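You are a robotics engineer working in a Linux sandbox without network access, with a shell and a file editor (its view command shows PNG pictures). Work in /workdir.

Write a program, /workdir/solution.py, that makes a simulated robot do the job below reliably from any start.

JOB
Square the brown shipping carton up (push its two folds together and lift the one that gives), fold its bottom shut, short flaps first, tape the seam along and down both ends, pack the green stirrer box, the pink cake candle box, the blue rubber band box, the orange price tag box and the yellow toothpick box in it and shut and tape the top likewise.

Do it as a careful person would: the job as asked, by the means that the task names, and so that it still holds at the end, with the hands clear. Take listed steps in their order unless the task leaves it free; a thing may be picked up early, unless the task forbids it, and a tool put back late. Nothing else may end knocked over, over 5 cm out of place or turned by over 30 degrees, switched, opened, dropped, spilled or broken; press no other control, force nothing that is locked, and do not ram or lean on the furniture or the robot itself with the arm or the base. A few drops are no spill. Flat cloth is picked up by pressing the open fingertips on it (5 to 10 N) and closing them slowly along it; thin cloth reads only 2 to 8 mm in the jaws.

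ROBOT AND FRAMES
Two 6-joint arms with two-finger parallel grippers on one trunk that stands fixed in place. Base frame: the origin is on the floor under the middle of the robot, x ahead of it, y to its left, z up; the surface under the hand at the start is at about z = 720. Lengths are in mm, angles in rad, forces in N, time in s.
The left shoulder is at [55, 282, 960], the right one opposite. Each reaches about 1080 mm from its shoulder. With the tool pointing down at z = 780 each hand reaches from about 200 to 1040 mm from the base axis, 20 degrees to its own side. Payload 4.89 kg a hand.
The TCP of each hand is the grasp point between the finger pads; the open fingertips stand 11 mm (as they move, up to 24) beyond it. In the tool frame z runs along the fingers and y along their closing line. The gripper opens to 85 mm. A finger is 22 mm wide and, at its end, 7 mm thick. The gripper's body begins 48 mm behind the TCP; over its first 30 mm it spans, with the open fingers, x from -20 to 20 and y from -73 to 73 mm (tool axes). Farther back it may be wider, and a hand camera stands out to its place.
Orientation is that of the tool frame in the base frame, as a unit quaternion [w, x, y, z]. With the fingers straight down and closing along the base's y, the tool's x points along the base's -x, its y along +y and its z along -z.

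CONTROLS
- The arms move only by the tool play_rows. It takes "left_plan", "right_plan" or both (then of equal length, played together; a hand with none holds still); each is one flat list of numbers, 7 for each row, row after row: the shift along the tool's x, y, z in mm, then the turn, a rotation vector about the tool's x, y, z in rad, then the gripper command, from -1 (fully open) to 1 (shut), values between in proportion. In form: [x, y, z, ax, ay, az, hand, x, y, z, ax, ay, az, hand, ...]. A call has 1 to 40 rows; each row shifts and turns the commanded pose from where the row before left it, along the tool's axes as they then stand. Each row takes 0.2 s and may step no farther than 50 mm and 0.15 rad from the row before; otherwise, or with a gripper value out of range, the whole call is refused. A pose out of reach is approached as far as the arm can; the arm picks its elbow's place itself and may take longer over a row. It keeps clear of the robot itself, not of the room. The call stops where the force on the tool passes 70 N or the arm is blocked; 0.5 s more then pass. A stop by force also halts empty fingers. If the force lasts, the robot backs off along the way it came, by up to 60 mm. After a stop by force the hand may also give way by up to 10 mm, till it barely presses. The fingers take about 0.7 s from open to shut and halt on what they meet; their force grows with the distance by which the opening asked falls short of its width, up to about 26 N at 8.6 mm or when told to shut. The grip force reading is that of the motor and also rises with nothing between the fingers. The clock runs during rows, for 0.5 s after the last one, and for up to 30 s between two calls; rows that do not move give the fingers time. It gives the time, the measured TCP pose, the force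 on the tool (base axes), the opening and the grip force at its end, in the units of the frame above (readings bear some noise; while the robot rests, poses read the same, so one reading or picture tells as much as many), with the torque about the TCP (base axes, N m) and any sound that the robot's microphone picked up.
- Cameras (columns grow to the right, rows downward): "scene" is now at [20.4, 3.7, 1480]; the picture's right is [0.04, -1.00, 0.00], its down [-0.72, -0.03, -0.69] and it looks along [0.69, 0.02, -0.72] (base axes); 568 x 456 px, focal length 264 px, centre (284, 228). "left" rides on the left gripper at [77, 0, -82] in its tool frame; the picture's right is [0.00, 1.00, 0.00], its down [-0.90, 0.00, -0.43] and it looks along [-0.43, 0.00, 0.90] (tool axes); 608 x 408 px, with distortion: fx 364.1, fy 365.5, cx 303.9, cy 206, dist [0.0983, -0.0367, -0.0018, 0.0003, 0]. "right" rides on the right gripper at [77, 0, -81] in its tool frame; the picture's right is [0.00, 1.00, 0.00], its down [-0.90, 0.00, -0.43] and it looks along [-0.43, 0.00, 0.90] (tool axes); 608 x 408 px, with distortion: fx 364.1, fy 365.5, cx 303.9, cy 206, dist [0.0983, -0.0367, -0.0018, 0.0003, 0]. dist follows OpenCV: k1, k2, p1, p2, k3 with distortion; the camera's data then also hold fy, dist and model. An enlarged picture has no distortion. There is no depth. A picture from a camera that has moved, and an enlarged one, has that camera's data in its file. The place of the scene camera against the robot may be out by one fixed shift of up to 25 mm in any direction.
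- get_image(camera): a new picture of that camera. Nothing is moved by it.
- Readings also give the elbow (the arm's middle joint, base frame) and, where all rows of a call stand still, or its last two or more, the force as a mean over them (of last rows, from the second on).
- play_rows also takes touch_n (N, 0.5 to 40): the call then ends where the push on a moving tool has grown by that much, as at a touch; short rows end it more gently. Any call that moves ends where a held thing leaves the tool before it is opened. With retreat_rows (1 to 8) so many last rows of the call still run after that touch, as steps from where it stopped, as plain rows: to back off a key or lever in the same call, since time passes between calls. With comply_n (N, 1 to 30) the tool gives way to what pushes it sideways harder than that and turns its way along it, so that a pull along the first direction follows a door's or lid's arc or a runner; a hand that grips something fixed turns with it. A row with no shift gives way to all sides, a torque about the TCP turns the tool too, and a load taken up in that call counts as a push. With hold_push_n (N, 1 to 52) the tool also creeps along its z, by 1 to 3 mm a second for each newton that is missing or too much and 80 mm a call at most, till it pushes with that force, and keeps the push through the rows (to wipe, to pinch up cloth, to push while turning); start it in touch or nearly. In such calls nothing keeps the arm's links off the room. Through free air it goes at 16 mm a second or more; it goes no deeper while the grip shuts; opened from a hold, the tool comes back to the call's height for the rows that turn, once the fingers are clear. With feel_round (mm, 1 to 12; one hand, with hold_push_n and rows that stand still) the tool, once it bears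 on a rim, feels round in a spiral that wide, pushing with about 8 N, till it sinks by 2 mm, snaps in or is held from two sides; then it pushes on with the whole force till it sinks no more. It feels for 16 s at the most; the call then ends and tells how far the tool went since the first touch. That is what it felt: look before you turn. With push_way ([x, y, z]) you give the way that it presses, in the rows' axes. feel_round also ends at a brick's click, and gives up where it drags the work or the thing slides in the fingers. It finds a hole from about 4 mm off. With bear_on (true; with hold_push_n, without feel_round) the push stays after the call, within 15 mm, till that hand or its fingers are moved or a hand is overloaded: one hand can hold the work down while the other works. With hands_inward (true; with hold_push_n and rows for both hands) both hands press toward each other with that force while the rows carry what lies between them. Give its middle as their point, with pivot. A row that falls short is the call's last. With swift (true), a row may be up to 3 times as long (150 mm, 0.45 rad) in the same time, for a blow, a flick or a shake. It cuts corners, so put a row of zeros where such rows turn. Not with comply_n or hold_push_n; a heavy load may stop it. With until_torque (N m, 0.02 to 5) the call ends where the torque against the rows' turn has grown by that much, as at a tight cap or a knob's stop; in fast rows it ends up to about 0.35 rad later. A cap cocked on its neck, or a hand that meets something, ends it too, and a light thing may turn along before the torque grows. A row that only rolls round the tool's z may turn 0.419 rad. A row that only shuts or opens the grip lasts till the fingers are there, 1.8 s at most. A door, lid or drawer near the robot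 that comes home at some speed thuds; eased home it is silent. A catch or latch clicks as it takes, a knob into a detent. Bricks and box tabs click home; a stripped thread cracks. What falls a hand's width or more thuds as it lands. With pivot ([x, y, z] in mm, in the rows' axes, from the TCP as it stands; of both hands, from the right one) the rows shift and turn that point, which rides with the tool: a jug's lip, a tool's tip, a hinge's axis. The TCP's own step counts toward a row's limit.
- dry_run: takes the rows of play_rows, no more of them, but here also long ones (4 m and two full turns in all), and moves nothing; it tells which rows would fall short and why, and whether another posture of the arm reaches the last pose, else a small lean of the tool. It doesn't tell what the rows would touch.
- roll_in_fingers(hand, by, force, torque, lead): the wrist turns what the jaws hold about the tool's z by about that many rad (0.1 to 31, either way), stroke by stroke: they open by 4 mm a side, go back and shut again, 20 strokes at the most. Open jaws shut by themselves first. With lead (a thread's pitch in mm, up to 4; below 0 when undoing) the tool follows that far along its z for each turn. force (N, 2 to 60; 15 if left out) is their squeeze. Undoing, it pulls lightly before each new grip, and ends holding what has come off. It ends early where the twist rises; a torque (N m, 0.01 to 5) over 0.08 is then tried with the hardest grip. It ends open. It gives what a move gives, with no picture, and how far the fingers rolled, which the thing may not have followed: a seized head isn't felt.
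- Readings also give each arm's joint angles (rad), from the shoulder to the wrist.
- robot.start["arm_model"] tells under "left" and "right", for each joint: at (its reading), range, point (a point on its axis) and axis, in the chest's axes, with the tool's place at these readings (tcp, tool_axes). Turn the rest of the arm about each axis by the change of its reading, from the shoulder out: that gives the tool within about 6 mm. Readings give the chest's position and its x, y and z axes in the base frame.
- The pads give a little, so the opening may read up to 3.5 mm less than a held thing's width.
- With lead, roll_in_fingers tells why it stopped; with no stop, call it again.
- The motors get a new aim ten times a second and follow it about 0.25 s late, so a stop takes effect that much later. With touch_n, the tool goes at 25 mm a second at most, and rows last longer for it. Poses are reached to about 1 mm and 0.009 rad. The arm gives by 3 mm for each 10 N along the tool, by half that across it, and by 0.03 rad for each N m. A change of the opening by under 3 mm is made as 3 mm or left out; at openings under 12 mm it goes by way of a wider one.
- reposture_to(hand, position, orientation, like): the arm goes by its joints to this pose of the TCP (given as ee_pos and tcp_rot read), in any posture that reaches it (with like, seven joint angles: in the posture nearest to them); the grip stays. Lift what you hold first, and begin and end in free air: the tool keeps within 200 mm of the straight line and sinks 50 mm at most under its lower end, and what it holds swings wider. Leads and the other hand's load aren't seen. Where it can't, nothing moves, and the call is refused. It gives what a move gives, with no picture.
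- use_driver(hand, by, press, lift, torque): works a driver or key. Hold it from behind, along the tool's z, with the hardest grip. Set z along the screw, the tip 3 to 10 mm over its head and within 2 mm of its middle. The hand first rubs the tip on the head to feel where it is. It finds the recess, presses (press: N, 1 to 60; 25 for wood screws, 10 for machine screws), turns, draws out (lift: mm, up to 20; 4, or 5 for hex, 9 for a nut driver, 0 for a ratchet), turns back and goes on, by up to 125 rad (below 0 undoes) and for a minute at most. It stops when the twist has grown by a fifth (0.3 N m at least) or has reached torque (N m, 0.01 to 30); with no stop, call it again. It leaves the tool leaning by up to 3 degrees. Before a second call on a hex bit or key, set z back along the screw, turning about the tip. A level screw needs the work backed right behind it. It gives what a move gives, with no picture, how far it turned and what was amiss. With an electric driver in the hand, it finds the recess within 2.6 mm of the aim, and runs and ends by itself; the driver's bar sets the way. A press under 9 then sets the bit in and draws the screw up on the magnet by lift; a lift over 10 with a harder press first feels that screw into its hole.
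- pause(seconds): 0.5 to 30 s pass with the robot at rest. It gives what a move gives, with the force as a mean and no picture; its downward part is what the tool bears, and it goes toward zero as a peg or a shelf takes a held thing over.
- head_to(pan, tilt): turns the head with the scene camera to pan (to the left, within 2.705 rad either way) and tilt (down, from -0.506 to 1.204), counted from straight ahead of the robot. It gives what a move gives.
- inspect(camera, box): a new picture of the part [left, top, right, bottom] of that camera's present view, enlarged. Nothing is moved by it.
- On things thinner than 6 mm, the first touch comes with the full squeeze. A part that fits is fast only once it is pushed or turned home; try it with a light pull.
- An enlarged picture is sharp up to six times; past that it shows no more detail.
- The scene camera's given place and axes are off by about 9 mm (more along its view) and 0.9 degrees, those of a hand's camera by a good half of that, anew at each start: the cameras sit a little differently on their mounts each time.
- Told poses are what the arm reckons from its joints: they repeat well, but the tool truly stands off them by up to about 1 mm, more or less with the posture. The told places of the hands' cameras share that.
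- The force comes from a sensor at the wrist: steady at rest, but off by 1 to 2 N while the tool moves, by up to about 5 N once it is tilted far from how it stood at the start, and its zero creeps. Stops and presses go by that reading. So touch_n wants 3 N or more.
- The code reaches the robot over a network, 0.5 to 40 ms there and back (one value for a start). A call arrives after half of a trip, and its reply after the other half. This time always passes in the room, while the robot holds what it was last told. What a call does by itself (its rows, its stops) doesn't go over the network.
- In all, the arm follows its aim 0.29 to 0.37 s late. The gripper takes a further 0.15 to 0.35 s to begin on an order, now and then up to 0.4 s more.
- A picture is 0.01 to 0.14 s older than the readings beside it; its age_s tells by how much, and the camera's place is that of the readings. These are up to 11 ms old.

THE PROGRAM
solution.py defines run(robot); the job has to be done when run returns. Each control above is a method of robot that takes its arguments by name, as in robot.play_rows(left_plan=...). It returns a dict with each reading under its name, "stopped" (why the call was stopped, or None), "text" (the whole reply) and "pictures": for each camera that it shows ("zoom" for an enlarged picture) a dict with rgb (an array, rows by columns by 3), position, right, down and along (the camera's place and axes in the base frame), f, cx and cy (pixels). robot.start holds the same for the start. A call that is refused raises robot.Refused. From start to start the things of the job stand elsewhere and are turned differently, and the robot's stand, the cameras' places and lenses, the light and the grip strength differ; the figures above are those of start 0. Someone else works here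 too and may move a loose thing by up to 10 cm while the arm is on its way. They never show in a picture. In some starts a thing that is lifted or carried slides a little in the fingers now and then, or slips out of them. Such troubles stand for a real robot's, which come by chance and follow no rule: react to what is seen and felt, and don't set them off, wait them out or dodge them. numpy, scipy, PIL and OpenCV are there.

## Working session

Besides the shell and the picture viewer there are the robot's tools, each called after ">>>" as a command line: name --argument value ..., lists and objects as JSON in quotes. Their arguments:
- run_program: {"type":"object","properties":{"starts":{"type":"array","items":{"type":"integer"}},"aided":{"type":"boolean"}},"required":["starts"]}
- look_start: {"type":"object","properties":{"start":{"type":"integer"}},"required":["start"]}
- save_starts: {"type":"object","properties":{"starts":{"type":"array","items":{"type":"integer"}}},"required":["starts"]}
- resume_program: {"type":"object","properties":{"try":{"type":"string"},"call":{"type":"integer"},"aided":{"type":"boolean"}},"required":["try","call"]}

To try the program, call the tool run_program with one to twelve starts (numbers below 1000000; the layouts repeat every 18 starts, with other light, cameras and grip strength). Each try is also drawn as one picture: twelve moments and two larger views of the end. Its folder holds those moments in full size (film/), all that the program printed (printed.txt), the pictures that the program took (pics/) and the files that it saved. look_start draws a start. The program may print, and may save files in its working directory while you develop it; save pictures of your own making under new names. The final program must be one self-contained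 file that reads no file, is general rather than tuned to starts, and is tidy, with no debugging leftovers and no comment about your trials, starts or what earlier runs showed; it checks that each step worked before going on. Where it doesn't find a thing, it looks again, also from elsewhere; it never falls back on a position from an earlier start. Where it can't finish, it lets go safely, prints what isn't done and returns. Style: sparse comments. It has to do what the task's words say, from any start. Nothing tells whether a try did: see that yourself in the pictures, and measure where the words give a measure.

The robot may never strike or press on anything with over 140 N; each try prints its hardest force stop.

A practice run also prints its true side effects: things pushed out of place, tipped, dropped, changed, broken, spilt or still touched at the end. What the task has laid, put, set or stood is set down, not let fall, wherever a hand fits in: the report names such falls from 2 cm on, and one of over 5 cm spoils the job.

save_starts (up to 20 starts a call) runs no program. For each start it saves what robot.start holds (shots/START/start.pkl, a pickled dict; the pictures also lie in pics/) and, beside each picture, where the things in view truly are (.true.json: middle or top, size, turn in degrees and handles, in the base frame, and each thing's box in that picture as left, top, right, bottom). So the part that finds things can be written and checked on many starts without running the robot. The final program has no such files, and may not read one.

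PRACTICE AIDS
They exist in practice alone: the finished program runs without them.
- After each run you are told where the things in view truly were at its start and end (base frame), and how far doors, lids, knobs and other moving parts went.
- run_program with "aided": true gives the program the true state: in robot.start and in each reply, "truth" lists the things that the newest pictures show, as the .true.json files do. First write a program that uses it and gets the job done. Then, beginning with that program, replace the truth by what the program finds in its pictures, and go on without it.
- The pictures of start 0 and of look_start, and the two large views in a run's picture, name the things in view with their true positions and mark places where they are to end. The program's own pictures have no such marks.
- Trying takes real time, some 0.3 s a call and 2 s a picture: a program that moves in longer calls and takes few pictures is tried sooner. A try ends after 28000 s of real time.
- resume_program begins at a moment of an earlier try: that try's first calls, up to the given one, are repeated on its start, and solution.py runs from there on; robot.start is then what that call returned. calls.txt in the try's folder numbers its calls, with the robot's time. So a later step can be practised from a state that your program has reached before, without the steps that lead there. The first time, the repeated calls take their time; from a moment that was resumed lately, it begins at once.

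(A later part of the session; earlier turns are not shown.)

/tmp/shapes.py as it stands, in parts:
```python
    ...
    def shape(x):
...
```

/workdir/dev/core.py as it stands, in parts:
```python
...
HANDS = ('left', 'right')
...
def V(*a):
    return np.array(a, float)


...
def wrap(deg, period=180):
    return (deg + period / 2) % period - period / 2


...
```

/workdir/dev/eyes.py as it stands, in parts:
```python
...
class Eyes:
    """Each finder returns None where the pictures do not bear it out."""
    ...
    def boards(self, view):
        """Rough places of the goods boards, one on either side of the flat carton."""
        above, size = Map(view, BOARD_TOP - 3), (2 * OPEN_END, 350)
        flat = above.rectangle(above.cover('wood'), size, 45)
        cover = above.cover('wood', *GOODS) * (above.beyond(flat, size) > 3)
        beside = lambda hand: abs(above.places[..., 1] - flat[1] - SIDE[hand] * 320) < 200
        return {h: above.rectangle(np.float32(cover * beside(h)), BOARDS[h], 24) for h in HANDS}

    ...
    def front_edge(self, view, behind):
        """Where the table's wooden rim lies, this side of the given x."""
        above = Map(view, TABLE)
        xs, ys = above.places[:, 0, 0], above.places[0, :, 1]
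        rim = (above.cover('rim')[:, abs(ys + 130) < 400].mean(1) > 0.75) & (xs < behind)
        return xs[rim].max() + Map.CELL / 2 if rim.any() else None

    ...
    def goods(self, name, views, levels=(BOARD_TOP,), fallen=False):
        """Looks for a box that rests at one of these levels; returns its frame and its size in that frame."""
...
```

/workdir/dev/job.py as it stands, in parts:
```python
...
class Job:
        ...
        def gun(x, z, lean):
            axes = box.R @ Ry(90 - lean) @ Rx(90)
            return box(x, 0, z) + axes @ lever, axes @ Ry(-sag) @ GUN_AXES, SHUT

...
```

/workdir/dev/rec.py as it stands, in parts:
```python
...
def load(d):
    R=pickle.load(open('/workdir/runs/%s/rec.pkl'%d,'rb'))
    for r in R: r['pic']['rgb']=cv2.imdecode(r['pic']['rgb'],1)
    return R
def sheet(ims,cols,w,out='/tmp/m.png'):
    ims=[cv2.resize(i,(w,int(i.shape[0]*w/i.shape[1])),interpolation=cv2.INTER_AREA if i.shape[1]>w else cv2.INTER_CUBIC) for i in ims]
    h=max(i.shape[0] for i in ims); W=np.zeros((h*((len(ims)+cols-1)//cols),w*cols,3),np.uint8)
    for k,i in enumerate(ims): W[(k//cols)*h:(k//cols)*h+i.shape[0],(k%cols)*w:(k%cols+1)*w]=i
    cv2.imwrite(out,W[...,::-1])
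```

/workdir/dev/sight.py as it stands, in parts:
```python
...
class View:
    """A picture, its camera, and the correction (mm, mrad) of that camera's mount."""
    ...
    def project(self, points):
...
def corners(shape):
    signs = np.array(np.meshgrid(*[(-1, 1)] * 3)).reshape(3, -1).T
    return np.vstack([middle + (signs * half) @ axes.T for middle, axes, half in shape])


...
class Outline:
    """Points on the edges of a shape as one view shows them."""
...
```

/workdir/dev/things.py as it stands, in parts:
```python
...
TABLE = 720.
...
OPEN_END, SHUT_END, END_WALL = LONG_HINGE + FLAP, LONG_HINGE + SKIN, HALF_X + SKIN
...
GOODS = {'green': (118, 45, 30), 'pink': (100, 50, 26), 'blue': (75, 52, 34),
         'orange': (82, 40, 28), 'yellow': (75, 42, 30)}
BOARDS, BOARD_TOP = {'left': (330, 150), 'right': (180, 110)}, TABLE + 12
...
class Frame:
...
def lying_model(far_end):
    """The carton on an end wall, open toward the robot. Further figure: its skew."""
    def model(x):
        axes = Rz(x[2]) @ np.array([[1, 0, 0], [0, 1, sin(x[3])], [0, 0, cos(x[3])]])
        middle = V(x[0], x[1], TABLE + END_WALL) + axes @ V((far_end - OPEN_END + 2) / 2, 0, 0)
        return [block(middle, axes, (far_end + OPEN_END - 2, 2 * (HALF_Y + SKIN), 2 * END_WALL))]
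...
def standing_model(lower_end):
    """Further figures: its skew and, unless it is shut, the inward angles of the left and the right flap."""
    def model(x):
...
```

```bash
cd /workdir; sed -n 340,660p dev/job.py; cat dev/devlog.py dev/build.py dev/rec.py dev/draw.py dev/check.py dev/fake.py dev/kin.py
```

```text
        log('left half', a.force('left'), a.force('right'), note(self))
        a.move(left=[left_flap(t) for t in arc(40, 90)] + [shifted(left_flap(90), -6 * UP)], step=15)
        a.move(right=a.by('right', V(0, -50, 70)))
        self.bear('left', free, 17)
        log('left flap', a.force('left'), a.lag('left'), note(self))
        a.move(right=looking_at(box(30, 0, SHUT_END), flat_side('right', 15), 330) + (OPEN,))
        if abs(a.pose('left')[0][2] - left_flap(90)[0][2]) > 9:
            raise Trouble('the flaps do not lie flat')
        self.box = self.see_standing(box, hands=HANDS)

    # ---- taping

    def take_gun(self):
        a, e = self.arms, self.eyes
        for tries in range(5):
            guess = self.gun.o if self.gun else self.boards['right'](50, -170)
            a.move(right=looking_at(guess, Rz(-20) @ DOWN, 330 if self.gun else 450) + (OPEN,))
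            self.gun = e.gun(*e.hands('right'))
            if not self.gun:
                a.move(right=(V(660, -260, TABLE + 450), DOWN))
                self.gun = e.gun(e.table()) or e.gun(*e.hands('right'))
                continue
            gun = self.gun
            log('gun at', gun.o, gun.yaw)
            # Turned to the right as far as it may be, so that the wrist keeps off the wall.
            p, R = gun(*GUN_GRIP), Rz(np.clip(-7, gun.yaw - 15, gun.yaw)) @ GUN_AXES
            above, close = (p + V(20, 50, 105), R, 60.), (p + V(-10, 0, 50), R, 60.)
            a.move(right=above)
            view, = e.hands('right')
            if view.share(view.mask('red'), gun(*HUB) + grid([-20, 0, 20], [-20, 0, 20], [0])) < 0.6:
                continue
            a.move(right=close)
            if not a.move(right=(p,), step=20, touch=8):
                a.grip('right', SHUT)
            log('gun', a.gap('right'), a.force('right'))
            if abs(a.gap('right') - HANDLE_GAP) > 3:
                a.grip('right', 60.)
                a.move(right=[close, above])
                continue
            upright = V(self.edge + 170, self.lane - 185, TABLE + 420), Ry(85) @ Rx(90) @ GUN_AXES
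            self.gun_way = [(p, R), (p + V(0, 0, 50), R), (p + V(20, 60, 95), R), upright]
            self.put_back = self.put_gun
            for pose in self.gun_way[1:]:
                if self.has_gun():
                    a.move(right=pose)
            if self.has_gun():
                return
        raise Trouble('the tape gun could not be taken')

    def has_gun(self):
        if self.arms.gap('right') < HANDLE_GAP - 7:
            self.put_back = None
        return self.put_back is not None

    def put_gun(self):
        a, self.put_back = self.arms, None
        p = self.gun_way[0][0]
        a.move(right=self.gun_way[:0:-1] + [(p + 24 * UP,)])
        a.move(right=(p - 10 * UP,), step=3, touch=4)
        log('gun down', a.aim['right'][0] - p)
        a.grip('right', 60.)
        a.move(right=[(p + V(-10, 0, 50),), (p + V(20, 50, 105),), (p + V(20, 150, 200), DOWN)])

    def bear(self, hand, free, force):
        """Presses down with this force."""
        a = self.arms
        for _ in range(6):
            missing = force - (a.force(hand) - free)[2]
            if abs(missing) < 2:
                return
            a.go(hand, a.by(hand, -np.clip(missing / 2.4, -4, 4) * UP), step=4)

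    def hold(self, pose, force):
        """The left hand comes down on the shut flaps."""
        a = self.arms
        a.move(left=[shifted(pose, 50 * UP), shifted(pose, 12 * UP)])
        free = a.force('left')
        a.move(left=shifted(pose, -3 * UP), step=4)
        self.bear('left', free, force)

    def hold_seam(self):
        self.hold(tip_at(self.box(-80, 0, SHUT_END), self.box.R @ Ry(-30) @ DOWN, 54., 11), 17)

    def gun_in_hand(self):
        """How far the gun has turned between the fingers, and the way from its roller to the grip."""
        a = self.arms
        for shift in (V(0, 0, 0), V(-40, -40, -20), V(20, -50, 30)):
            a.move(right=shifted(self.gun_way[-1], shift))
            a.rest()
            p, R = a.pose('right')
            axes, lever = R @ GUN_AXES.T, ROLLER - GUN_GRIP
            off = self.eyes.roller(p + axes @ lever, axes)
            if off is not None:
                lever += V(off[0], 0, off[1])
                sag = np.degrees(np.arctan2(-lever[2], lever[0]))
                return sag, -Ry(-sag) @ lever
        raise Trouble('the roller of the tape gun is not to be seen')

    def draw_strip(self):
        """One strip toward the robot: up the far end, along the seam, down the near end. False if none came off."""
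        a, box = self.arms, self.box
        end, top, low = END_WALL + ROLLER_R, SHUT_END + ROLLER_R, SHUT_END - 58
        sag, lever = self.gun_in_hand()
        log('sag', sag, lever)

        def gun(x, z, lean):
            axes = box.R @ Ry(90 - lean) @ Rx(90)
            return box(x, 0, z) + axes @ lever, axes @ Ry(-sag) @ GUN_AXES, SHUT

        def roller():
            p, R = a.pose('right')
            return box.local(p - R @ (Ry(-sag) @ GUN_AXES).T @ lever)

        def roll(stations, into, give, off):
            """Runs the roller through (x, z, lean, force); off is how far the aim lies inside the face."""
            for i, (x, z, lean, force) in enumerate(stations):
                for _ in range(9):
                    a.move(right=gun(*V(x, z) + off * into, lean), step=7)
                    push = -(box.R.T @ (a.force('right') - free))[[0, 2]] @ into
                    log('  roll %.0f %.0f off %.1f push %.1f gap %.1f' % (x, z, off, push, a.gap('right')), roller(), a.force('left'))
                    off += give * np.clip(force - push, -4, 4) + (2 if push < 1 else 0)
                    if abs(force - push) < 1.5 or i and push > 3:
                        break
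                else:
                    raise Trouble('the roller does not bear on the carton')
            return off

        a.move(right=[gun(end + 14, top + 35, 5), gun(end + 14, low, 5)])
        free = a.force('right')
        roll([(end, z, 5, 5.5) for z in (low, low + 18, low + 36, low + 50)], V(-1, 0), 1.4, 4)
        far = roller()[0] - ROLLER_R + 2.5
        a.move(right=[gun(far + 14, low + 52, 5), gun(far + 14, top + 6, 5), gun(far - 10, top + 6, 8)], step=7)
        free = a.force('right')
        down = roll([(far - x, top, 8, 9) for x in (10, 45, 75, 105, 135)], V(0, -1), 0.42, 2)
        beside = box(40, 165, SHUT_END + 95), box.R @ flat_side('left', 25), OPEN
        a.move(left=[a.by('left', V(-15, 0, 40)), shifted(beside, V(-110, 0, 0)), beside])
        if not self.eyes.taped(*self.eyes.hands('left'), box, range(15, 80, 10), [0]):
            a.move(left=[shifted(beside, V(-110, 0, 0)), (box(-110, 40, SHUT_END + 80), box.R @ Ry(-30) @ DOWN, 54.)])
            self.hold_seam()
            a.move(right=gun(far - 120, top + 45, 5))
            return False
        down = roll([(far - x, top, t, f) for x, t, f in ((145, 12, 8.5), (165, 24, 8), (185, 36, 7), (205, 48, 6.5))], V(0, -1), 0.45, down)
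        self.hold(tip_at(box(35, 40, SHUT_END), box.R @ flat_side('left', 25), 54., 11), 16)
        near = far - 2 * END_WALL
        a.move(right=[gun(near - 10, top - down, 48), gun(near - 20, top - down - 2, 48), gun(near - 20, SHUT_END - 6, 48)], step=5)
        free = a.force('right')
        roll([(near - ROLLER_R, z, 48, 5.5) for z in (SHUT_END - 7, low + 36, low + 18, low)], V(1, 0), 1.1, 4)
        a.move(right=[gun(near - 26, low, 48), gun(near - 38, low + 12, 36), gun(near - 38, SHUT_END - 10, 22), gun(near - 35, top + 45, 5)], step=25)
        a.move(left=[a.by('left', V(0, 10, 30)), a.by('left', V(-40, 170, 100))])
        a.move(right=self.gun_way[-1])
        return True

    def tape(self):
        e = self.eyes
        for _ in range(3):
            if not self.has_gun():
                self.take_gun()
            if self.draw_strip():
                self.box = box = self.see_standing(self.box)
                view = e.scene(standing_model(box.o[2] - TABLE)((*box.o[:2], box.yaw, 0)), 10)
                if min(e.taped(view, box, range(-98, 99, 7), [0]), e.taped(view, box, [-END_WALL], range(-40, -7, 4))) == 1:
                    return self.put_gun()
                self.arms.move(left=(box(-110, 40, SHUT_END + 90), box.R @ Ry(-30) @ DOWN, 54.))
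                self.hold_seam()
        raise Trouble('the tape does not lie along the whole seam')

    # ---- packing

    def seek(self, name, tops, stage):
        """Looks for one of the goods, more thoroughly at each stage."""
        a, e = self.arms, self.eyes
        levels = BOARD_TOP, TABLE
        if stage == 0:
            return e.goods(name, [e.table()], levels)
        if stage == 2:
            a.move(left=(self.box(0, 0, OPEN_END + 90), flat_side('left'), OPEN))
            views, levels = e.hands('left'), {TABLE + 4 * SKIN, *tops.values()}
        else:
            a.move(**{h: (V(min(self.boards[h].o[0], 800), self.lane + SIDE[h] * (260 if stage == 1 else 190), CARRY + 50 * stage),
                          flat_side(h), OPEN) for h in HANDS})
            views = e.hands(*HANDS) + [e.table()]
        found = e.goods(name, views, levels, fallen=True)
        self.rest_beside()
        return found

    def grasp(self, hand, thing, size):
        """The poses above and at a box, to take it across its width; they lean as far as the arm's reach needs."""
        level = thing.R @ Rz(wrap(thing.yaw + 90 - 30 * SIDE[hand]) + 30 * SIDE[hand] - thing.yaw) @ flat_side(hand)
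        for lean in sorted(range(-24, 25, 3), key=abs):
            p, R, _ = tip_at(thing(0, 0, size[2] / 2 - BITE), level @ Rx(lean), size[1])
            poses = [(p - back * R[:, 2], R, size[1] + 22.) for back in (105, 40, 0)]
            if all(in_reach(hand, pose) for pose in poses):
                return poses
        raise Trouble('a box lies out of reach')

    def pick(self, hand, name, thing, size):
        """Takes the box and lifts it; returns whether it is in the hand."""
        a, e = self.arms, self.eyes
        lifted = lambda: (V(min(a.aim[hand][0][0], 820), a.aim[hand][0][1], CARRY), flat_side(hand))
        a.go(hand, (V(min(thing.o[0], 820), thing.o[1], CARRY), flat_side(hand)))
        for _ in range(3):
            a.go(hand, self.grasp(hand, thing, size)[0])
            views = e.hands(hand) + [e.scene([block(thing.o, thing.R, size)], 45)]
            before, (thing, size) = thing, e.goods_near(name, thing, size, views) or (None, size)
            if not thing or thing.near(before, 14, 12):
                break
        if thing:
            above, close, at = self.grasp(hand, thing, size)
            a.go(hand, close)
            if not a.go(hand, at, step=15, touch=5):
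                a.grip(hand, SHUT)
            log(name, 'gap', a.gap(hand), thing.o, thing.yaw)
            if abs(a.gap(hand) - size[1] + 1.5) > 4:
                a.grip(hand, at[2])
                thing = None
            else:
                self.put_back = lambda: self.set_down(hand, above[:2], at, size)
            a.go(hand, above[:2], step=30)
        a.go(hand, lifted())
        return bool(thing) and a.gap(hand) > size[1] - 7

    def set_down(self, hand, above, at, size):
        a = self.arms
        a.go(hand, [(V(*a.aim[hand][0][:2], CARRY),), (V(*above[0][:2], CARRY),), above])
        a.go(hand, at[:2], step=10, touch=3)
        a.grip(hand, size[1] + 12.)
        a.go(hand, above)

    def place(self, hand, name, size, end, level):
        """Sets the held box down across the carton, at one end; returns where it is seen there."""
        a, e = self.arms, self.eyes
        for tries in range(3):
            self.box = box = self.see_standing(self.box, *self.box.flaps)
            lying = Frame(V(*box(end * min(46, 70 - size[1] / 2), 0)[:2], level + size[2] / 2), box.yaw + 90)
            # The hand leans toward the middle, so that its body clears the end wall.
            R = box.R @ Ry(-7 * end) @ flat_side(hand)
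            a.go(hand, (V(*box(20 * end, 0)[:2], CARRY), R))
            if a.gap(hand) < size[1] - 7:
                return None
            middle, tilt = e.held(size, *a.pose(hand), *e.hands(hand))
            clear = 1.5 + size[1] / 2 * sin(7) + size[0] / 2 * abs(sin(tilt - np.clip(tilt, -6, 6)))
            R = R @ Ry(-np.clip(tilt, -6, 6))
            p = lying.o + clear * UP - R @ middle
            above = p - R[:, 2] * (p[2] - CARRY) / R[2, 2], R
            a.go(hand, [above, (p - 105 * R[:, 2],)], step=25)
            a.go(hand, (p,), step=15, touch=3.5)
            short = a.aim[hand][0][2] - p[2]
            log(name, 'down', short, middle, tilt, a.force(hand))
            if short < 6 * (tries + 1):
                a.grip(hand, size[1] + 6.)
                self.put_back = None
                a.go(hand, [(a.aim[hand][0] - 30 * R[:, 2],), above], step=30)
                a.go(hand, (above[0] + 25 * UP, R, OPEN))
                return e.goods_near(name, lying, size, e.hands(hand))
            a.go(hand, above, step=25)
            self.rest_beside(hand)
        raise Trouble('the %s box does not go into the carton' % name)

    def pack(self):
        """Two stacks, one on each of the bottom's short flaps."""
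        self.spread()
        tops = {end: TABLE + 4 * SKIN for end in (1, -1)}
        for name, end in zip(GOODS, (1, -1, 1, -1, -1)):
            found, stage = None, 0
            for _ in range(9):
                if not found:
                    found, stage = self.seek(name, tops, stage % 4), stage + 1
                    continue
                thing, size = found
                x, y, _ = self.box.local(thing.o)
                if abs(x) < HALF_X and abs(y) < HALF_Y:
                    break
                if tops[end] + size[2] > TABLE + SHUT_END + SHORT_HINGE:
                    end = min(tops, key=tops.get)
                hand, found = 'left' if y > 0 else 'right', None
                if self.pick(hand, name, thing, size):
                    found, stage = self.place(hand, name, size, end, tops[end]), 1
                self.put_back = None
                self.rest_beside(hand)
            else:
                raise Trouble('the %s box could not be packed' % name)
            points = corners([block(thing.o, thing.R, size)])
            for side in tops:
                if (side * self.box.local(points)[:, 0]).max() > 22:
                    stacked = tops[side] + size[2]
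                    tops[side] = stacked if abs(points[:, 2].max() - stacked) < 8 else max(tops[side], points[:, 2].max())
            log(name, 'packed', self.box.local(thing.o), tops, note(self, name))
        self.box = self.see_standing(self.box, *self.box.flaps)
        self.gather()

    def let_go(self):
        """Lays down what is held and takes the hands away."""
        a = self.arms
        raised = lambda hand: a.go(hand, a.by(hand, UP * np.clip(TABLE + 330 - a.aim[hand][0][2], 40, 180)), step=20)
        for action in (lambda: raised('right'), lambda: raised('left'), self.put_back):
            try:
                action and action()
            except (Trouble, a.robot.Refused) as trouble:
                print('While letting go:', trouble)


def run(robot):
    job = Job(robot)
    steps = [('find the things', job.survey), ('square the carton up', job.square_up), ('stand it bottom up', job.stand_bottom_up),
             ('shut the bottom', job.shut), ('tape the bottom', job.tape), ('turn it over', job.turn_over),
             ('pack the goods', job.pack), ('shut the top', job.shut), ('tape the top', job.tape)]
    for i, (_, step) in enumerate(steps):
        try:
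            step()
        except (Trouble, robot.Refused) as trouble:
            job.let_go()
            print('Stopped, because %s. Not done: %s.' % (trouble, ', '.join(name for name, _ in steps[i:])))
            return
    print('The carton is packed, shut and taped.')


np.set_printoptions(precision=1, suppress=True, linewidth=200)
import sys, pickle, traceback
REC=[]; LOG=[]; STATE={}
def log(*a):
    f=lambda v:('%.2f'%v if abs(v)<1.01 else '%.1f'%v) if isinstance(v,(float,np.floating)) else str(v)
    LOG.append('%.0f '%STATE['job'].arms.now['t']+' '.join(map(f,a)))
def things(r):
    T=r.get('truth',[]); return T['things'] if isinstance(T,dict) else T
def note(job,*names):
    if not STATE.get('aided'): return ''
    job.eyes.scene([block(V(720,-70,820),np.eye(3),(300,420,240))],0)
    T={t['name'].replace('brown shipping ',''):t for t in REC[-1]['truth']}; s=[]
    if 'carton' in T and 'carton back wall' in T: s.append('w %s y%.0f'%(((V(*T['carton']['centre'])+T['carton back wall']['centre'])/2).round().astype(int),wrap(T['carton']['yaw'])))
    for k,t in T.items():
        if 'now' in t and (abs(t['now'])>4) and k not in('carton right wall','carton left wall'): s.append('%s %.0f'%(''.join(w[0] for w in k.split()[1:]),t['now']))
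        if any(n in k for n in names): s.append('%s %s y%.0f t%s'%(k[:6],[int(v) for v in t['centre']],t['yaw'],t['tilt']))
    return '| '+'; '.join(s)
class Spy:
    def __init__(s,robot): s.robot=robot
    def __getattr__(s,k):
        f=getattr(s.robot,k)
        if k not in('get_image','inspect'): return f
        def g(**kw):
            r=f(**kw); p=dict(next(iter(r['pictures'].values()))); p['rgb']=cv2.imencode('.png',p['rgb'])[1]
            fr=sys._getframe(1); names=[]
            while fr and len(names)<4: names.append(fr.f_code.co_name); fr=fr.f_back
            j=STATE.get('job'); STATE['aided']='truth' in r and NOTES
            REC.append(dict(tag='<'.join(n for n in names[1:] if n[0]!='<'),cam=kw['camera'],pic=p,truth=things(r),t=j.arms.now['t'] if j else 0,line=len(LOG),
                poses={h:j.arms.pose(h) for h in HANDS} if j else None,fix=j.eyes.fix[kw['camera']].copy() if j else None))
            return r
        return g
_init=Job.__init__
def init(s,robot): _init(s,robot); STATE['job']=s
Job.__init__=init
_let=Job.let_go
def let(s): LOG.append(traceback.format_exc()[-700:]); note(s); _let(s)
Job.let_go=let
_run=run
def run(robot):
    try: MAIN(Spy(robot))
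    except Exception: LOG.append(traceback.format_exc()); print(LOG[-1][-400:])
    open('log.txt','w').write('\n'.join(LOG)+'\n'); pickle.dump(REC,open('rec.pkl','wb'))
MAIN=_run; NOTES=True
# build.py dev [extra.py] | final
import sys,re
src=''.join(open('/workdir/dev/%s.py'%f).read() for f in ('core','sight','things','eyes','job'))
if sys.argv[1]=='dev': src+=''.join(open(f).read() for f in ['/workdir/dev/devlog.py']+sys.argv[2:])
else: src=re.sub(r'^ *log\(.*\n','',src,flags=re.M)
compile(src,'solution.py','exec'); open('/workdir/solution.py','w').write(src); print(len(src.splitlines()),'lines')
import pickle,cv2,numpy as np
def load(d):
    R=pickle.load(open('/workdir/runs/%s/rec.pkl'%d,'rb'))
    for r in R: r['pic']['rgb']=cv2.imdecode(r['pic']['rgb'],1)
    return R
def sheet(ims,cols,w,out='/tmp/m.png'):
    ims=[cv2.resize(i,(w,int(i.shape[0]*w/i.shape[1])),interpolation=cv2.INTER_AREA if i.shape[1]>w else cv2.INTER_CUBIC) for i in ims]
    h=max(i.shape[0] for i in ims); W=np.zeros((h*((len(ims)+cols-1)//cols),w*cols,3),np.uint8)
    for k,i in enumerate(ims): W[(k//cols)*h:(k//cols)*h+i.shape[0],(k%cols)*w:(k%cols+1)*w]=i
    cv2.imwrite(out,W[...,::-1])
def draw(view,shape,creases=True,s=2,behind=()):
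    im=cv2.resize(view.picture['rgb'],None,fx=s,fy=s,interpolation=cv2.INTER_CUBIC)
    L=Outline(view,shape,creases,behind)
    for p in L.pixels: cv2.circle(im,tuple(int(v) for v in np.round((p+.5)*s-.5)),1,(0,255,255),-1)
    return im
def crop(view,im,shape,m=25,s=2):
    uv=view.project(corners(shape))*s; a=np.maximum(uv.min(0)-m,0).astype(int); b=(uv.max(0)+m).astype(int)
    return im[a[1]:b[1],a[0]:b[0]]
exec(open('/workdir/dev/fake.py').read())
src=''.join(open('/workdir/dev/%s.py'%f).read() for f in ('core','job','truth','main'))
open('/workdir/solution.py','w').write(src)
for n in map(int,sys.argv[1:]):
    F=Fake(n); T={}
    for f in glob.glob('/workdir/shots/%d/pics/*.true.json'%n):
        for t in json.load(open(f))['things']: T[t['name']]=t
    M={}; exec(compile(src.replace('if i or abs(force - push) < 1.5','if 1').replace('off += give','off += 0*give').replace('abs(missing) < 2','1'),'job','exec'),M)
    g=[t for k,t in T.items() if 'green' in k][0]
    T.setdefault('long goods board',{'centre':[g['centre'][0]+125,g['centre'][1],730],'yaw':-90})
    sh=T['short goods board']['centre']
    T.setdefault('red tape gun',{'centre':[sh[0]+50,sh[1]-170,749],'yaw':6})
    F.edge=T['long goods board']['centre'][0]-199; F.wall=T['red tape gun']['centre'][1]-205
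    def find(s,name,*c):
        if 'flap' in name: return {'now':-25}
        if name=='inside':
            j=M['JOB']; return {'top':[np.clip(700,j.edge+100,j.edge+140),j.lane],'yaw':0}
        return [t for k,t in T.items() if (k=='brown shipping carton' if name=='carton' else name in k)][0]
    M['Eyes'].find=find; M['Eyes'].box=lambda s,z:M['Frame'](find(s,'inside')['top']+[z],0); M['Eyes'].roller=lambda *a:0; M['look']=lambda *a:0; M['Eyes'].check_shut=lambda s:0; M['note']=lambda *a:''; M['truth']=M['dump']=lambda *a,**k:0; M['log']=lambda *a:None
    def sl(s,flat,goal,f=M['Job'].slide_flat):
        f(s,flat,goal); T['brown shipping carton']={'centre':list(goal(0,70)),'yaw':goal.yaw-90}
    M['Job'].slide_flat=sl; M['print']=lambda x:print(x.strip()) if x.strip() else None
    M['run'](F); G={}
    for (kind,h,fn),v in F.bad.items():
        k=(fn.split(':')[0],kind,h[0]); 
        if k not in G or v<G[k][0]: G[k]=(v,fn.split(':')[1])
    print(('== %d edge %d t %.0f: '%(n,F.edge,F.t)+'; '.join('%s:%s %s %s %.3g'%(k[0],v[1],k[1],k[2],v[0]) for k,v in G.items()))[:520])
# offline stand-in robot: kinematics only, reports joint margins along the program's path
import pickle,json,glob,sys
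exec(open('/workdir/dev/base.py').read()); exec(open('/workdir/dev/kin.py').read())
import os; DEBUG=os.environ.get('DBG')
class Fake:
    class Refused(Exception): pass
    def __init__(s,n):
        s.start=S=pickle.load(open('/workdir/shots/%d/start.pkl'%n,'rb')); s.t=0
        s.arm={h:Arm(S['arm_model'][h],np.array(S['chest position'])) for h in HANDS}
        s.q={h:s.arm[h].q0.copy() for h in HANDS}
        s.p={h:(np.array(S[h+'_ee_pos']),q2R(S[h+'_tcp_rot'])) for h in HANDS}; s.g={h:85 for h in HANDS}
        s.bad={}
    def reply(s,stopped=None):
        r={'t':s.t,'stopped':stopped,'text':''}
        for h in HANDS:
            x,y,z,w=Rot.from_matrix(s.p[h][1]).as_quat(); q=s.q[h]
            r.update({h+'_ee_pos':list(s.p[h][0]),h+'_tcp_rot':[w,x,y,z],h+'_contact_force':[0,0,0],h+'_finger_gap':s.g[h],h+'_joint angles':[q[0],q[1],0,*q[2:]]})
        return r
    def head_to(s,**k): return s.reply()
    def pause(s,seconds): s.t+=seconds; return s.reply()
    def flag(s,kind,h,val):
        f=sys._getframe(2); names=[]
        while f:
            if f.f_code.co_filename=='job' and f.f_code.co_name not in('play','move','go','both','settle','grip','<module>'): names.append('%s:%d'%(f.f_code.co_name,f.f_lineno))
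            f=f.f_back
        k=(kind,h,names[0] if names else '?'); s.bad[k]=min(s.bad.get(k,1e9),val)
    def play_rows(s,touch_n=None,**plans):
        n=len(next(iter(plans.values())))//7
        if touch_n: n=max(1,int(n*0.55))
        for i in range(n):
            pts={}
            for k,rows in plans.items():
                h=k[:-5]; r=np.array(rows[7*i:7*i+7]); p,R=s.p[h]
                assert np.linalg.norm(r[:3])<=50 and np.linalg.norm(r[3:6])<=0.15 and abs(r[6])<=1,r
                s.p[h]=(p+R@r[:3],R@Rot.from_rotvec(r[3:6]).as_matrix()); s.g[h]=(1-r[6])*42.5
                A=s.arm[h]; q,e=A.ik(s.q[h],*s.p[h]); st=np.abs(q-s.q[h]).max(); s.q[h]=q
                m=np.minimum(q-A.lim[:,0],A.lim[:,1]-q)
                if e>1: s.flag('reach',h,-e)
                elif q[2]<0.35: s.flag('stretch',h,q[2])
                m[2]=A.lim[2,1]-q[2]
                if m.min()<0.15: s.flag('limit q%d'%(m.argmin()+1),h,m.min())
                if st>0.45: s.flag('fast',h,-st)
                if abs(q[4])<0.25: s.flag('wrist',h,abs(q[4]))
            W={}
            for h in HANDS:
                p,R,pt,ax=s.arm[h].fk(s.q[h]); w2=p-242*R[:,2]
                if h=='right':
                    m=max(np.hypot(max(0,pt[2][0]-(s.edge-497)),max(0,1378-pt[2][2]))-60,pt[2][1]-s.wall-250)
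                    if m<10: s.flag('shelf',h,m); s.el=(pt[2].astype(int),p.astype(int)); DEBUG and print(s.el,int(m))
                W[h]=np.array([p-110*R[:,2],p-170*R[:,2],w2,pt[4],(pt[4]+w2)/2,pt[3]])
                if W[h][2:,2].min()<795 and W[h][2+W[h][2:,2].argmin(),0]>s.edge-50: s.flag('low',h,W[h][2:,2].min())
            d=np.linalg.norm(W['left'][:,None]-W['right'][None],axis=2).min()
            if d<118: s.flag('close','both',d)
            y=W['right'][5]
            if y[1]-s.wall<(125 if 930<y[2]<1090 else 75): s.flag('wall','right',y[1]-s.wall)
        s.t+=0.2*n+0.5
        return s.reply('stopped in row %d: changed by as much as was asked'%n if touch_n else None)
class Arm:
    def __init__(s,model,chest):
        k=[0,1,3,4,5,6]
        s.q0=np.array(model['at'])[k]; s.lim=np.array(model['range'])[k]
        s.pt=np.array(model['point'])[k]+chest; s.ax=np.array(model['axis'])[k]
        s.ax/=np.linalg.norm(s.ax,axis=1)[:,None]
        s.tcp=np.array(model['tcp'])+chest; s.R0=Rot.from_matrix(np.array(model['tool_axes']).T).as_matrix()
    def fk(s,q):
        R=np.eye(3); t=np.zeros(3); pts=[]; axs=[]
        for p,a,d in zip(s.pt,s.ax,q-s.q0):
            pts.append(R@p+t); axs.append(R@a)
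            M=cv2.Rodrigues(a*d)[0]; t=t+R@(p-M@p); R=R@M
        return R@s.tcp+t,R@s.R0,np.array(pts),np.array(axs)
    def ik(s,q,p,R,n=30):
        q=np.array(q,float)
        for _ in range(n):
            p1,R1,pts,axs=s.fk(q)
            e=np.r_[p-p1,300*Rot.from_matrix(R@R1.T).as_rotvec()]
            if np.linalg.norm(e)<0.05: break
            J=np.vstack([np.cross(axs,p1-pts).T,300*axs.T])
            d=np.linalg.solve(J.T@J+25*np.eye(6),J.T@e)
            q+=d/max(1,np.abs(d).max()/0.4)
        return q,np.linalg.norm(e)
    def follow(s,q,poses,show=True):
        p,R=s.fk(q)[:2]; out=[]
        for P in poses:
            P=(np.array(P[0],float),P[1]); w=Rot.from_matrix(R.T@P[1]).as_rotvec(); n=int(max(np.linalg.norm(P[0]-p)/30,np.linalg.norm(w)/0.1))+1
            worst=0; mar=9; step=0
            for i in range(1,n+1):
                q1,e=s.ik(q,p+(P[0]-p)*i/n,R@Rot.from_rotvec(w*i/n).as_matrix()); step=max(step,np.abs(q1-q).max()); q=q1
                worst=max(worst,e); mar=min(mar,(q-s.lim[:,0]).min(),(s.lim[:,1]-q).min())
            p,R=P[:2]; out.append((q,worst,mar,step))
            if show:
                pts=s.fk(q)[2]
                print('  q',np.round(q,2).tolist(),'err %.1f margin %.2f step %.2f'%(worst,mar,step),'w1',pts[3].astype(int),'w2',pts[4].astype(int))
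        return q if show else out
```

```bash
cd /workdir; cat > dev/vt.py <<'E'
# offline vision harness
import sys,pickle,time,json,glob
exec(''.join(open('/workdir/dev/%s.py'%f).read() for f in ('core','sight','things','eyes','job')))
exec(open('/workdir/dev/rec.py').read())
np.set_printoptions(precision=1,suppress=True,linewidth=200)
def log(*a): print('   ',*[('%.2f'%v if isinstance(v,(float,np.floating)) else v) for v in a])
def draw(view,shape,s=2):
    im=cv2.resize(view.picture['rgb'],None,fx=s,fy=s,interpolation=cv2.INTER_CUBIC)
    for p in Outline(view,shape).pixels: cv2.circle(im,tuple(int(v) for v in np.round((p+.5)*s-.5)),1,(0,255,255),-1)
    return im
def crop(view,im,shape,m=25,s=2):
    uv=view.project(corners(shape))*s; a=np.maximum(uv.min(0)-m,0).astype(int); b=(uv.max(0)+m).astype(int)
    return im[a[1]:b[1],a[0]:b[0]]
def tr(r,n): return [t for t in r['truth'] if n in t['name']]
E0=Eyes.__new__(Eyes)
E
cat > /tmp/t.py <<'E'
exec(open('/workdir/dev/vt.py').read())
F=pickle.load(open('/tmp/fix.pkl','rb')); print({k:v for k,v in F.items()})
R=load('027_start0')
for i,r in enumerate(R): print(i,r['tag'],r['cam'],r['pic']['rgb'].shape[:2],round(r['pic']['f']),end=' | ')
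print(R[0].keys(),R[0]['pic'].keys())
E
python3 /tmp/t.py
```

```text
{'027_start0': {'scene': array([ 8.7,  7.9,  6.5, 10.7, -3.2, -1.3]), 'left': array([-3.9, -4.2, -1.9,  3.7, -1.2,  3.2]), 'right': array([ 0.4,  6.2, -3.9, -2.8, -0.2, -5. ])}, '027_start4': {'scene': array([10.1, -4.3, 12.5,  4.4,  4.4, -7.2]), 'left': array([ 0.9, -0.9,  5.6,  5.5,  1.8,  3.6]), 'right': array([-3.7,  5.8, -9.6, 17.3, -0.4, -8.1])}, '027_start15': {'scene': array([  9.5,  -7.7,  11.4, -18.3, -12.6,  -1.2]), 'left': array([-5.4,  2.5, -6.9, 14.5, -1.6, -0.6]), 'right': array([-1.5,  1.5, -5.4, 11.5,  1.1, -1.7])}}
0 wide scene (456, 568) 500 | 1 long goods scene (456, 568) 803 | 2 long goods left (408, 608) 364 | 3 short goods scene (456, 568) 803 | 4 v1 left (408, 608) 364 | 5 v1 right (408, 608) 364 | 6 v2 left (408, 608) 364 | 7 v2 right (408, 608) 364 | 8 carton scene (456, 568) 803 | 9 carton scene (456, 568) 803 | 10 carton scene (456, 568) 803 | 11 carton scene (456, 568) 803 | 12 note scene (456, 568) 803 | 13 note scene (456, 568) 803 | 14 note scene (456, 568) 803 | 15 note scene (456, 568) 803 | 16 note scene (456, 568) 803 | 17 note scene (456, 568) 803 | 18 note scene (456, 568) 803 | 19 note scene (456, 568) 803 | 20 note scene (456, 568) 803 | 21 note scene (456, 568) 803 | 22 note scene (456, 568) 803 | 23 box scene (456, 568) 803 | 24 note scene (456, 568) 803 | 25 note scene (456, 568) 803 | 26 note scene (456, 568) 803 | 27 note scene (456, 568) 803 | 28 note scene (456, 568) 803 | 29 note scene (456, 568) 803 | 30 note scene (456, 568) 803 | 31 note scene (456, 568) 803 | 32 note scene (456, 568) 803 | 33 note scene (456, 568) 803 | 34 note scene (456, 568) 803 | 35 note scene (456, 568) 803 | 36 note scene (456, 568) 803 | 37 gun right (408, 608) 364 | 38 box scene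 (456, 568) 803 | 39 gun left (408, 608) 364 | 40 note scene (456, 568) 803 | 41 look scene (456, 568) 1004 | 42 box scene (456, 568) 803 | 43 note scene (456, 568) 803 | 44 note scene (456, 568) 803 | 45 box scene (456, 568) 803 | 46 note scene (456, 568) 803 | 47 note scene (456, 568) 803 | 48 box scene (456, 568) 803 | 49 green left (408, 608) 364 | 50 note scene (456, 568) 803 | 51 pink left (408, 608) 364 | 52 note scene (456, 568) 803 | 53 blue right (408, 608) 364 | 54 note scene (456, 568) 803 | 55 orange left (408, 608) 364 | 56 note scene (456, 568) 803 | 57 yellow right (408, 608) 364 | 58 note scene (456, 568) 803 | 59 box scene (456, 568) 803 | 60 note scene (456, 568) 803 | 61 note scene (456, 568) 803 | 62 box scene (456, 568) 803 | 63 back top flap scene (456, 568) 803 | 64 note scene (456, 568) 803 | 65 note scene (456, 568) 803 | 66 note scene (456, 568) 803 | 67 note scene (456, 568) 803 | 68 note scene (456, 568) 803 | 69 note scene (456, 568) 803 | 70 note scene (456, 568) 803 | 71 note scene (456, 568) 803 | 72 note scene (456, 568) 803 | 73 note scene (456, 568) 803 | 74 note scene (456, 568) 803 | 75 note scene (456, 568) 803 | 76 note scene (456, 568) 803 | 77 gun right (408, 608) 364 | 78 box scene (456, 568) 803 | 79 gun left (408, 608) 364 | 80 note scene (456, 568) 803 | 81 look scene (456, 568) 1004 | dict_keys(['tag', 'cam', 'pic', 'truth', 't', 'poses']) dict_keys(['position', 'right', 'down', 'along', 'f', 'cx', 'cy', 'age_s', 'rgb'])
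```

```bash
cd /workdir; cat > /tmp/t.py <<'E'
exec(open('/workdir/dev/vt.py').read())
F=pickle.load(open('/tmp/fix.pkl','rb'))
for d in F:
    R=load(d); fix=F[d]; print('==',d,len(R))
    VW=lambda i:View(R[i]['pic'],fix[R[i]['cam']])
    t0=time.time()
    raw=View(R[0]['pic'],np.zeros(6))
    b=E0.boards(raw); print('boards',b,[(t['centre'],t['yaw']) for t in tr(R[0],'goods board')],time.time()-t0)
    print('edge',E0.front_edge(VW(0),b['left'][0]-160))
    g=E0.gun(VW(0)); print('gun',g and (g.o,g.yaw),[(t['centre'],t['yaw']) for t in tr(R[0],'tape gun')])
    for i,r in enumerate(R):
        if r['tag']=='gun' and r['cam']=='right':
            g=E0.gun(VW(i)); print('gun hand',g and (g.o,g.yaw),[(t['centre'],t['yaw']) for t in tr(r,'tape gun')])
    for n in GOODS:
        t0=time.time(); f=E0.goods(n,[VW(0)],(BOARD_TOP,TABLE)); print(n,f and (f[0].o,f[0].yaw),[(t['centre'],t['yaw']) for t in tr(R[0],n+' ') if 'box' in t['name']],'%.1fs'%(time.time()-t0))
E
python3 /tmp/t.py
```

```text
== 027_start0 82
boards {'left': array([748., 228.,   0.]), 'right': array([ 708., -300.,   -3.])} [([713.0, -304.0, 726.0], -93.0)] 0.9629263877868652
edge 550.0
gun (array([ 755.4, -476.1,  749. ]), np.float64(7.100750925181131)) []
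gun hand (array([ 757.6, -478.6,  749. ]), np.float64(7.918464607502216)) []
gun hand (array([ 762.2, -492.5,  749. ]), np.float64(-7.768214907117596)) []
    green (118, 45, 30) [626.8 222.4 -91.3 745.1   0.8   1.6] 0.98
    green (118, 45, 30) [632.1 224.4 -90.8 738.7   1.5   2. ] 0.97
green (array([626.8, 222.4, 745.1]), np.float64(-91.3308679537408)) [([625.0, 222.0, 747.0], -92.0)] 2.2s
    pink (100, 50, 26) [710.9 222.7 -85.  744.8   0.8   0.4] 0.98
    pink (100, 50, 26) [717.1 224.7 -84.8 738.2   1.1   0.8] 0.98
pink (array([710.9, 222.7, 744.8]), np.float64(-85.01313289449803)) [([710.0, 222.0, 745.0], -86.0)] 1.2s
    blue (75, 52, 34) [ 758.  -306.4   82.9  747.5    0.8   -1.2] 0.92
    blue (75, 52, 34) [ 767.9 -310.3   83.7  737.8    0.2   -1.8] 0.90
blue (array([ 758. , -306.4,  747.5]), np.float64(82.85460331869675)) [([755.0, -306.0, 749.0], -96.0)] 1.4s
    orange (82, 40, 28) [793.7 223.   88.4 746.5  -0.6  -2.1] 0.94
    orange (82, 40, 28) [ 999.3 -276.8   73.6  745.     1.9    0.1] 0.64
    orange (82, 40, 28) [803.1 225.8  88.7 737.4  -0.5  -1.8] 0.89
    orange (82, 40, 28) [1017.4 -268.5   77.7  733.9   -0.8    0. ] 0.65
orange (array([793.7, 223. , 746.5]), np.float64(88.41231399905071)) [([792.0, 222.0, 746.0], -93.0)] 3.6s
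    yellow (75, 42, 30) [ 664.8 -301.7  -90.6  748.4   -0.9    0.5] 0.86
    yellow (75, 42, 30) [ 674.6 -305.4  -89.7  737.3   -0.1    0.6] 0.86
yellow (array([ 664.8, -301.7,  748.4]), np.float64(-90.60409234136938)) [([665.0, -302.0, 747.0], -90.0)] 1.4s
== 027_start4 81
boards {'left': array([824., 136.,  -3.]), 'right': array([ 772., -384.,   -3.])} [] 0.6830966472625732
edge 650.0
gun (array([ 846.8, -573.5,  749. ]), np.float64(3.1116878104693626)) []
gun hand (array([ 849.9, -575.7,  749. ]), np.float64(4.111829776423377)) []
gun hand (array([ 856.5, -586.7,  749. ]), np.float64(-8.207223655965578)) []
    green (118, 45, 30) [713.  123.6  87.4 745.8  -1.8  -2.2] 0.98
    green (118, 45, 30) [718.8 124.6  87.3 739.6  -1.7  -2.5] 0.97
green (array([713. , 123.6, 745.8]), np.float64(87.3654439695492)) [([709.0, 123.0, 747.0], -94.0)] 1.4s
    pink (100, 50, 26) [795.3 121.1 -85.9 745.4   1.2   0.7] 0.97
    pink (100, 50, 26) [802.  122.1 -86.3 739.    0.9   1.1] 0.95
pink (array([795.3, 121.1, 745.4]), np.float64(-85.92159756204778)) [([794.0, 120.0, 745.0], -88.0)] 1.0s
    blue (75, 52, 34) [ 833.3 -400.6   83.9  746.8   -0.1   -2.1] 0.86
    blue (75, 52, 34) [ 845.2 -406.2   84.9  736.2   -0.7   -2.8] 0.86
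blue (array([ 833.3, -400.6,  746.8]), np.float64(83.8870265356037)) [([828.0, -400.0, 749.0], -95.0)] 0.9s
    orange (82, 40, 28) [877.   71.4  64.8 745.8   0.2  -2.2] 0.95
    orange (82, 40, 28) [1108.  -445.2   73.6  745.6    4.2   -0.1] 0.63
    orange (82, 40, 28) [889.5  72.9  65.7 733.7  -0.5  -0.2] 0.87
    orange (82, 40, 28) [1126.  -451.7   73.5  733.7    4.3   -0.3] 0.64
orange (array([877. ,  71.4, 745.8]), np.float64(64.7505796384648)) [([875.0, 71.0, 746.0], -115.0)] 1.7s
    yellow (75, 42, 30) [ 740.7 -395.6   88.8  747.     1.    -1.7] 0.95
    yellow (75, 42, 30) [ 748.7 -400.    88.7  738.5    1.5   -2. ] 0.97
yellow (array([ 748.7, -400. ,  738.5]), np.float64(88.66072561230165)) [([739.0, -396.0, 747.0], -89.0)] 1.2s
== 027_start15 82
boards {'left': array([772., 108.,  -3.]), 'right': array([ 708., -412.,   -3.])} [] 1.2035224437713623
edge 550.0
gun (array([ 756.1, -568.3,  749. ]), np.float64(8.640126924029147)) []
gun hand (array([ 760.2, -572. ,  749. ]), np.float64(9.955883150714527)) []
gun hand (array([ 766.2, -585.9,  749. ]), np.float64(-5.258847368856522)) []
    green (118, 45, 30) [613.1 153.   76.8 743.8  -1.6  -1. ] 0.95
    green (118, 45, 30) [618.8 154.6  77.4 736.5  -2.4  -1.2] 0.96
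green (array([618.8, 154.6, 736.5]), np.float64(77.36816876316932)) [([609.0, 152.0, 747.0], -104.0)] 1.9s
    pink (100, 50, 26) [708.2 113.9 -87.6 744.3   0.9   0.7] 1.00
    pink (100, 50, 26) [716.  115.5 -86.9 735.9   1.9   1.4] 1.00
pink (array([708.2, 113.9, 744.3]), np.float64(-87.61671214527787)) [([707.0, 113.0, 745.0], -88.0)] 1.0s
    blue (75, 52, 34) [ 749.4 -402.3   83.6  745.9   -0.1   -2. ] 0.84
    blue (75, 52, 34) [ 758.2 -406.7   83.8  736.9   -0.2   -2.5] 0.81
blue (array([ 749.4, -402.3,  745.9]), np.float64(83.59504168543089)) [([745.0, -402.0, 749.0], -95.0)] 1.6s
    orange (82, 40, 28) [789.4 110.4  86.7 746.8  -2.2  -2.5] 0.91
    orange (82, 40, 28) [801.1 112.2  85.3 732.7  -0.8   0.3] 0.79
orange (array([789.4, 110.4, 746.8]), np.float64(86.67152084450059)) [([789.0, 110.0, 746.0], -95.0)] 1.3s
    yellow (75, 42, 30) [ 657.7 -397.9   89.4  745.4    0.9   -1.4] 0.93
    yellow (75, 42, 30) [ 665.8 -403.    89.1  735.6    1.4   -1.3] 0.93
yellow (array([ 657.7, -397.9,  745.4]), np.float64(89.39313366882037)) [([655.0, -398.0, 747.0], -89.0)] 0.8s
```

```bash
cd /workdir; cat > /tmp/t.py <<'E'
exec(open('/workdir/dev/vt.py').read())
F=pickle.load(open('/tmp/fix.pkl','rb'))
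ims=[]
for d in ('027_start0','027_start15'):
    R=load(d); fix=F[d]; print('==',d,len(R))
    VW=lambda i:View(R[i]['pic'],fix[R[i]['cam']])
    def truth(i):
        T={t['name'].replace('brown shipping ',''):t for t in R[i]['truth']}
        if 'carton' in T and 'carton back wall' in T: return (V(*T['carton']['centre'])+T['carton back wall']['centre'])/2,wrap(T['carton']['yaw']),{k:t['now'] for k,t in T.items() if 'wall' in k and 'now' in t}
    def carton(i,model,more,extra=(),g=None):
        tv=truth(i) or truth(i-1) or truth(i+1); E0.scene=lambda *a:VW(i); E0.hands=lambda *h:[VW(j) for j in extra]
        o=g if g is not None else tv[0]
        t0=time.time(); x=E0.carton(model,Frame(o+V(8,-6,0),2),more,HANDS if extra else ()); print(i,x,tv,'%.1fs'%(time.time()-t0))
        if x is not None: v=VW(i); ims.append(crop(v,draw(v,model(x)),model(x)))
    carton(21,lying_model(OPEN_END),(0,))
    carton(43,lying_model(SHUT_END),(0,))
    carton(38,standing_model(OPEN_END),(0,))
    carton(42,standing_model(OPEN_END),(0,))
    carton(81,standing_model(SHUT_END),(0,))
    carton(36,standing_model(OPEN_END),(0,))
sheet(ims,6,260)
E
python3 /tmp/t.py
```

```text
== 027_start0 82
    carton [638.2 -36.    1.5   2.3] 0.69
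21 [638.2 -36.    1.5   2.3] (array([638. , -37.5, 828.5]), -89.0, {'carton left wall': 86.4, 'carton back wall': 93.6}) 0.8s
    carton [694.1 -51.8  -0.3  -2.6] 0.66
43 [694.1 -51.8  -0.3  -2.6] (array([691.5, -51.5, 828.5]), -90.0, {'carton back wall': 92.8, 'carton right wall': 87.2}) 0.5s
    carton [693.8 -53.1  -1.4  -2.9] 0.43
    carton [812.1 -90.6 -10.6  -4.8] 0.29
38 None (array([693.5, -53. , 841. ]), -1.0, {'carton right wall': 87.2, 'carton back wall': 92.8}) 4.1s
    carton [694.3 -51.8  -1.1  -3.2] 0.76
42 [694.3 -51.8  -1.1  -3.2] (array([694. , -51.5, 841. ]), -1.0, {'carton back wall': 92.8, 'carton right wall': 87.2}) 0.5sTraceback (most recent call last):
  File "/tmp/t.py", line 19, in <module>
    carton(81,standing_model(SHUT_END),(0,))
    ~~~~~~^^^^^^^^^^^^^^^^^^^^^^^^^^^^^^^^^^
  File "/tmp/t.py", line 11, in carton
    tv=truth(i) or truth(i-1) or truth(i+1); E0.scene=lambda *a:VW(i); E0.hands=lambda *h:[VW(j) for j in extra]
                                 ~~~~~^^^^^
  File "/tmp/t.py", line 8, in truth
    T={t['name'].replace('brown shipping ',''):t for t in R[i]['truth']}
                                                          ~^^^
IndexError: list index out of range
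```

```bash
cd /workdir; python3 - <<'E'
s=open('/tmp/t.py').read()
s=s.replace("        T={t","        if i>=len(R): return None\n        T={t").replace("truth(i+1);","truth(i+1) or truth(i-2) or truth(i-3);")
s=s.replace("    carton(21,lying_model(OPEN_END),(0,))\n    carton(43,lying_model(SHUT_END),(0,))\n","    carton(38,standing_model(OPEN_END),(0,),(39,))\n    carton(78,standing_model(SHUT_END),(0,),(79,))\n    carton(76,standing_model(SHUT_END),(0,))\n")
s=s.replace("    carton(38,standing_model(OPEN_END),(0,))\n    carton(42,standing_model(OPEN_END),(0,))\n","")
s=s.replace("        if x is not None: v=VW(i); ims.append(crop(v,draw(v,model(x)),model(x)))","        if x is not None:\n            for j in (i,)+tuple(extra): v=VW(j); ims.append(crop(v,draw(v,model(x)),model(x)))")
s=s.replace("sheet(ims,6,260)","sheet(ims,5,250)")
open('/tmp/t.py','w').write(s)
E
python3 /tmp/t.py
```

```text
== 027_start0 82
    carton [693.8 -53.1  -1.6  -0.9] 0.46
38 [693.8 -53.1  -1.6  -0.9] (array([693.5, -53. , 841. ]), -1.0, {'carton right wall': 87.2, 'carton back wall': 92.8}) 1.4s
    carton [681.3 -48.5  -4.3   2.2] 0.42
78 [681.3 -48.5  -4.3   2.2] (array([679. , -48.5, 772. ]), -4.0, {'carton left wall': 87.3, 'carton back wall': 92.7}) 0.9s
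    carton [678.2 -69.6   3.2  -2.9] 0.23
    carton [750.5 -45.4 -14.5   1.5] 0.36
76 None (array([679. , -48.5, 772. ]), -4.0, {'carton left wall': 87.3, 'carton back wall': 92.7}) 3.9s
    carton [678.7 -48.6  -4.1   3.6] 0.74
81 [678.7 -48.6  -4.1   3.6] (array([679. , -48.5, 772. ]), -4.0, {'carton left wall': 87.3, 'carton back wall': 92.7}) 0.5s
    carton [693.6 -53.8  -1.4  -2.8] 0.43
    carton [ 762.3 -180.2  -16.8    5.2] 0.33
36 None (array([693.5, -54. , 841. ]), -1.0, {'carton right wall': 87.2, 'carton back wall': 92.8, 'carton left wall': 87.2}) 5.6s
== 027_start15 82
    carton [ 702.  -121.3   -0.5    1.8] 0.32
    carton [ 697.8 -121.1   -0.9   -1.7] 0.32
38 None (array([ 694.5, -120. ,  841. ]), -1.0, {'carton right wall': 87.2, 'carton back wall': 92.8}) 11.1s
    carton [ 686.5 -116.2   -1.8    0.5] 0.40
78 [ 686.5 -116.2   -1.8    0.5] (array([ 683.5, -115. ,  772.5]), -2.0, {'carton left wall': 89.5, 'carton back wall': 90.5}) 1.2s
    carton [ 683.8 -115.6   -2.4    2.5] 0.38
    carton [795.8 -57.2 -28.2  -0.9] 0.29
76 None (array([ 683.5, -115.5,  773. ]), -2.0, {'carton left wall': 89.5, 'carton back wall': 90.5}) 4.4s
    carton [ 684.1 -115.1   -1.9    0.9] 0.66
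81 [ 684.1 -115.1   -1.9    0.9] (array([ 683.5, -115. ,  772.5]), -2.0, {'carton left wall': 89.5, 'carton back wall': 90.5}) 0.5s
    carton [ 695.8 -120.2   -1.5   -1.7] 0.37
    carton [ 695.8 -120.2   -1.5   -1.7] 0.37
36 None (array([ 694.5, -120.5,  841. ]), -1.0, {'carton right wall': 87.2, 'carton back wall': 92.8, 'carton left wall': 87.2}) 5.1s
```

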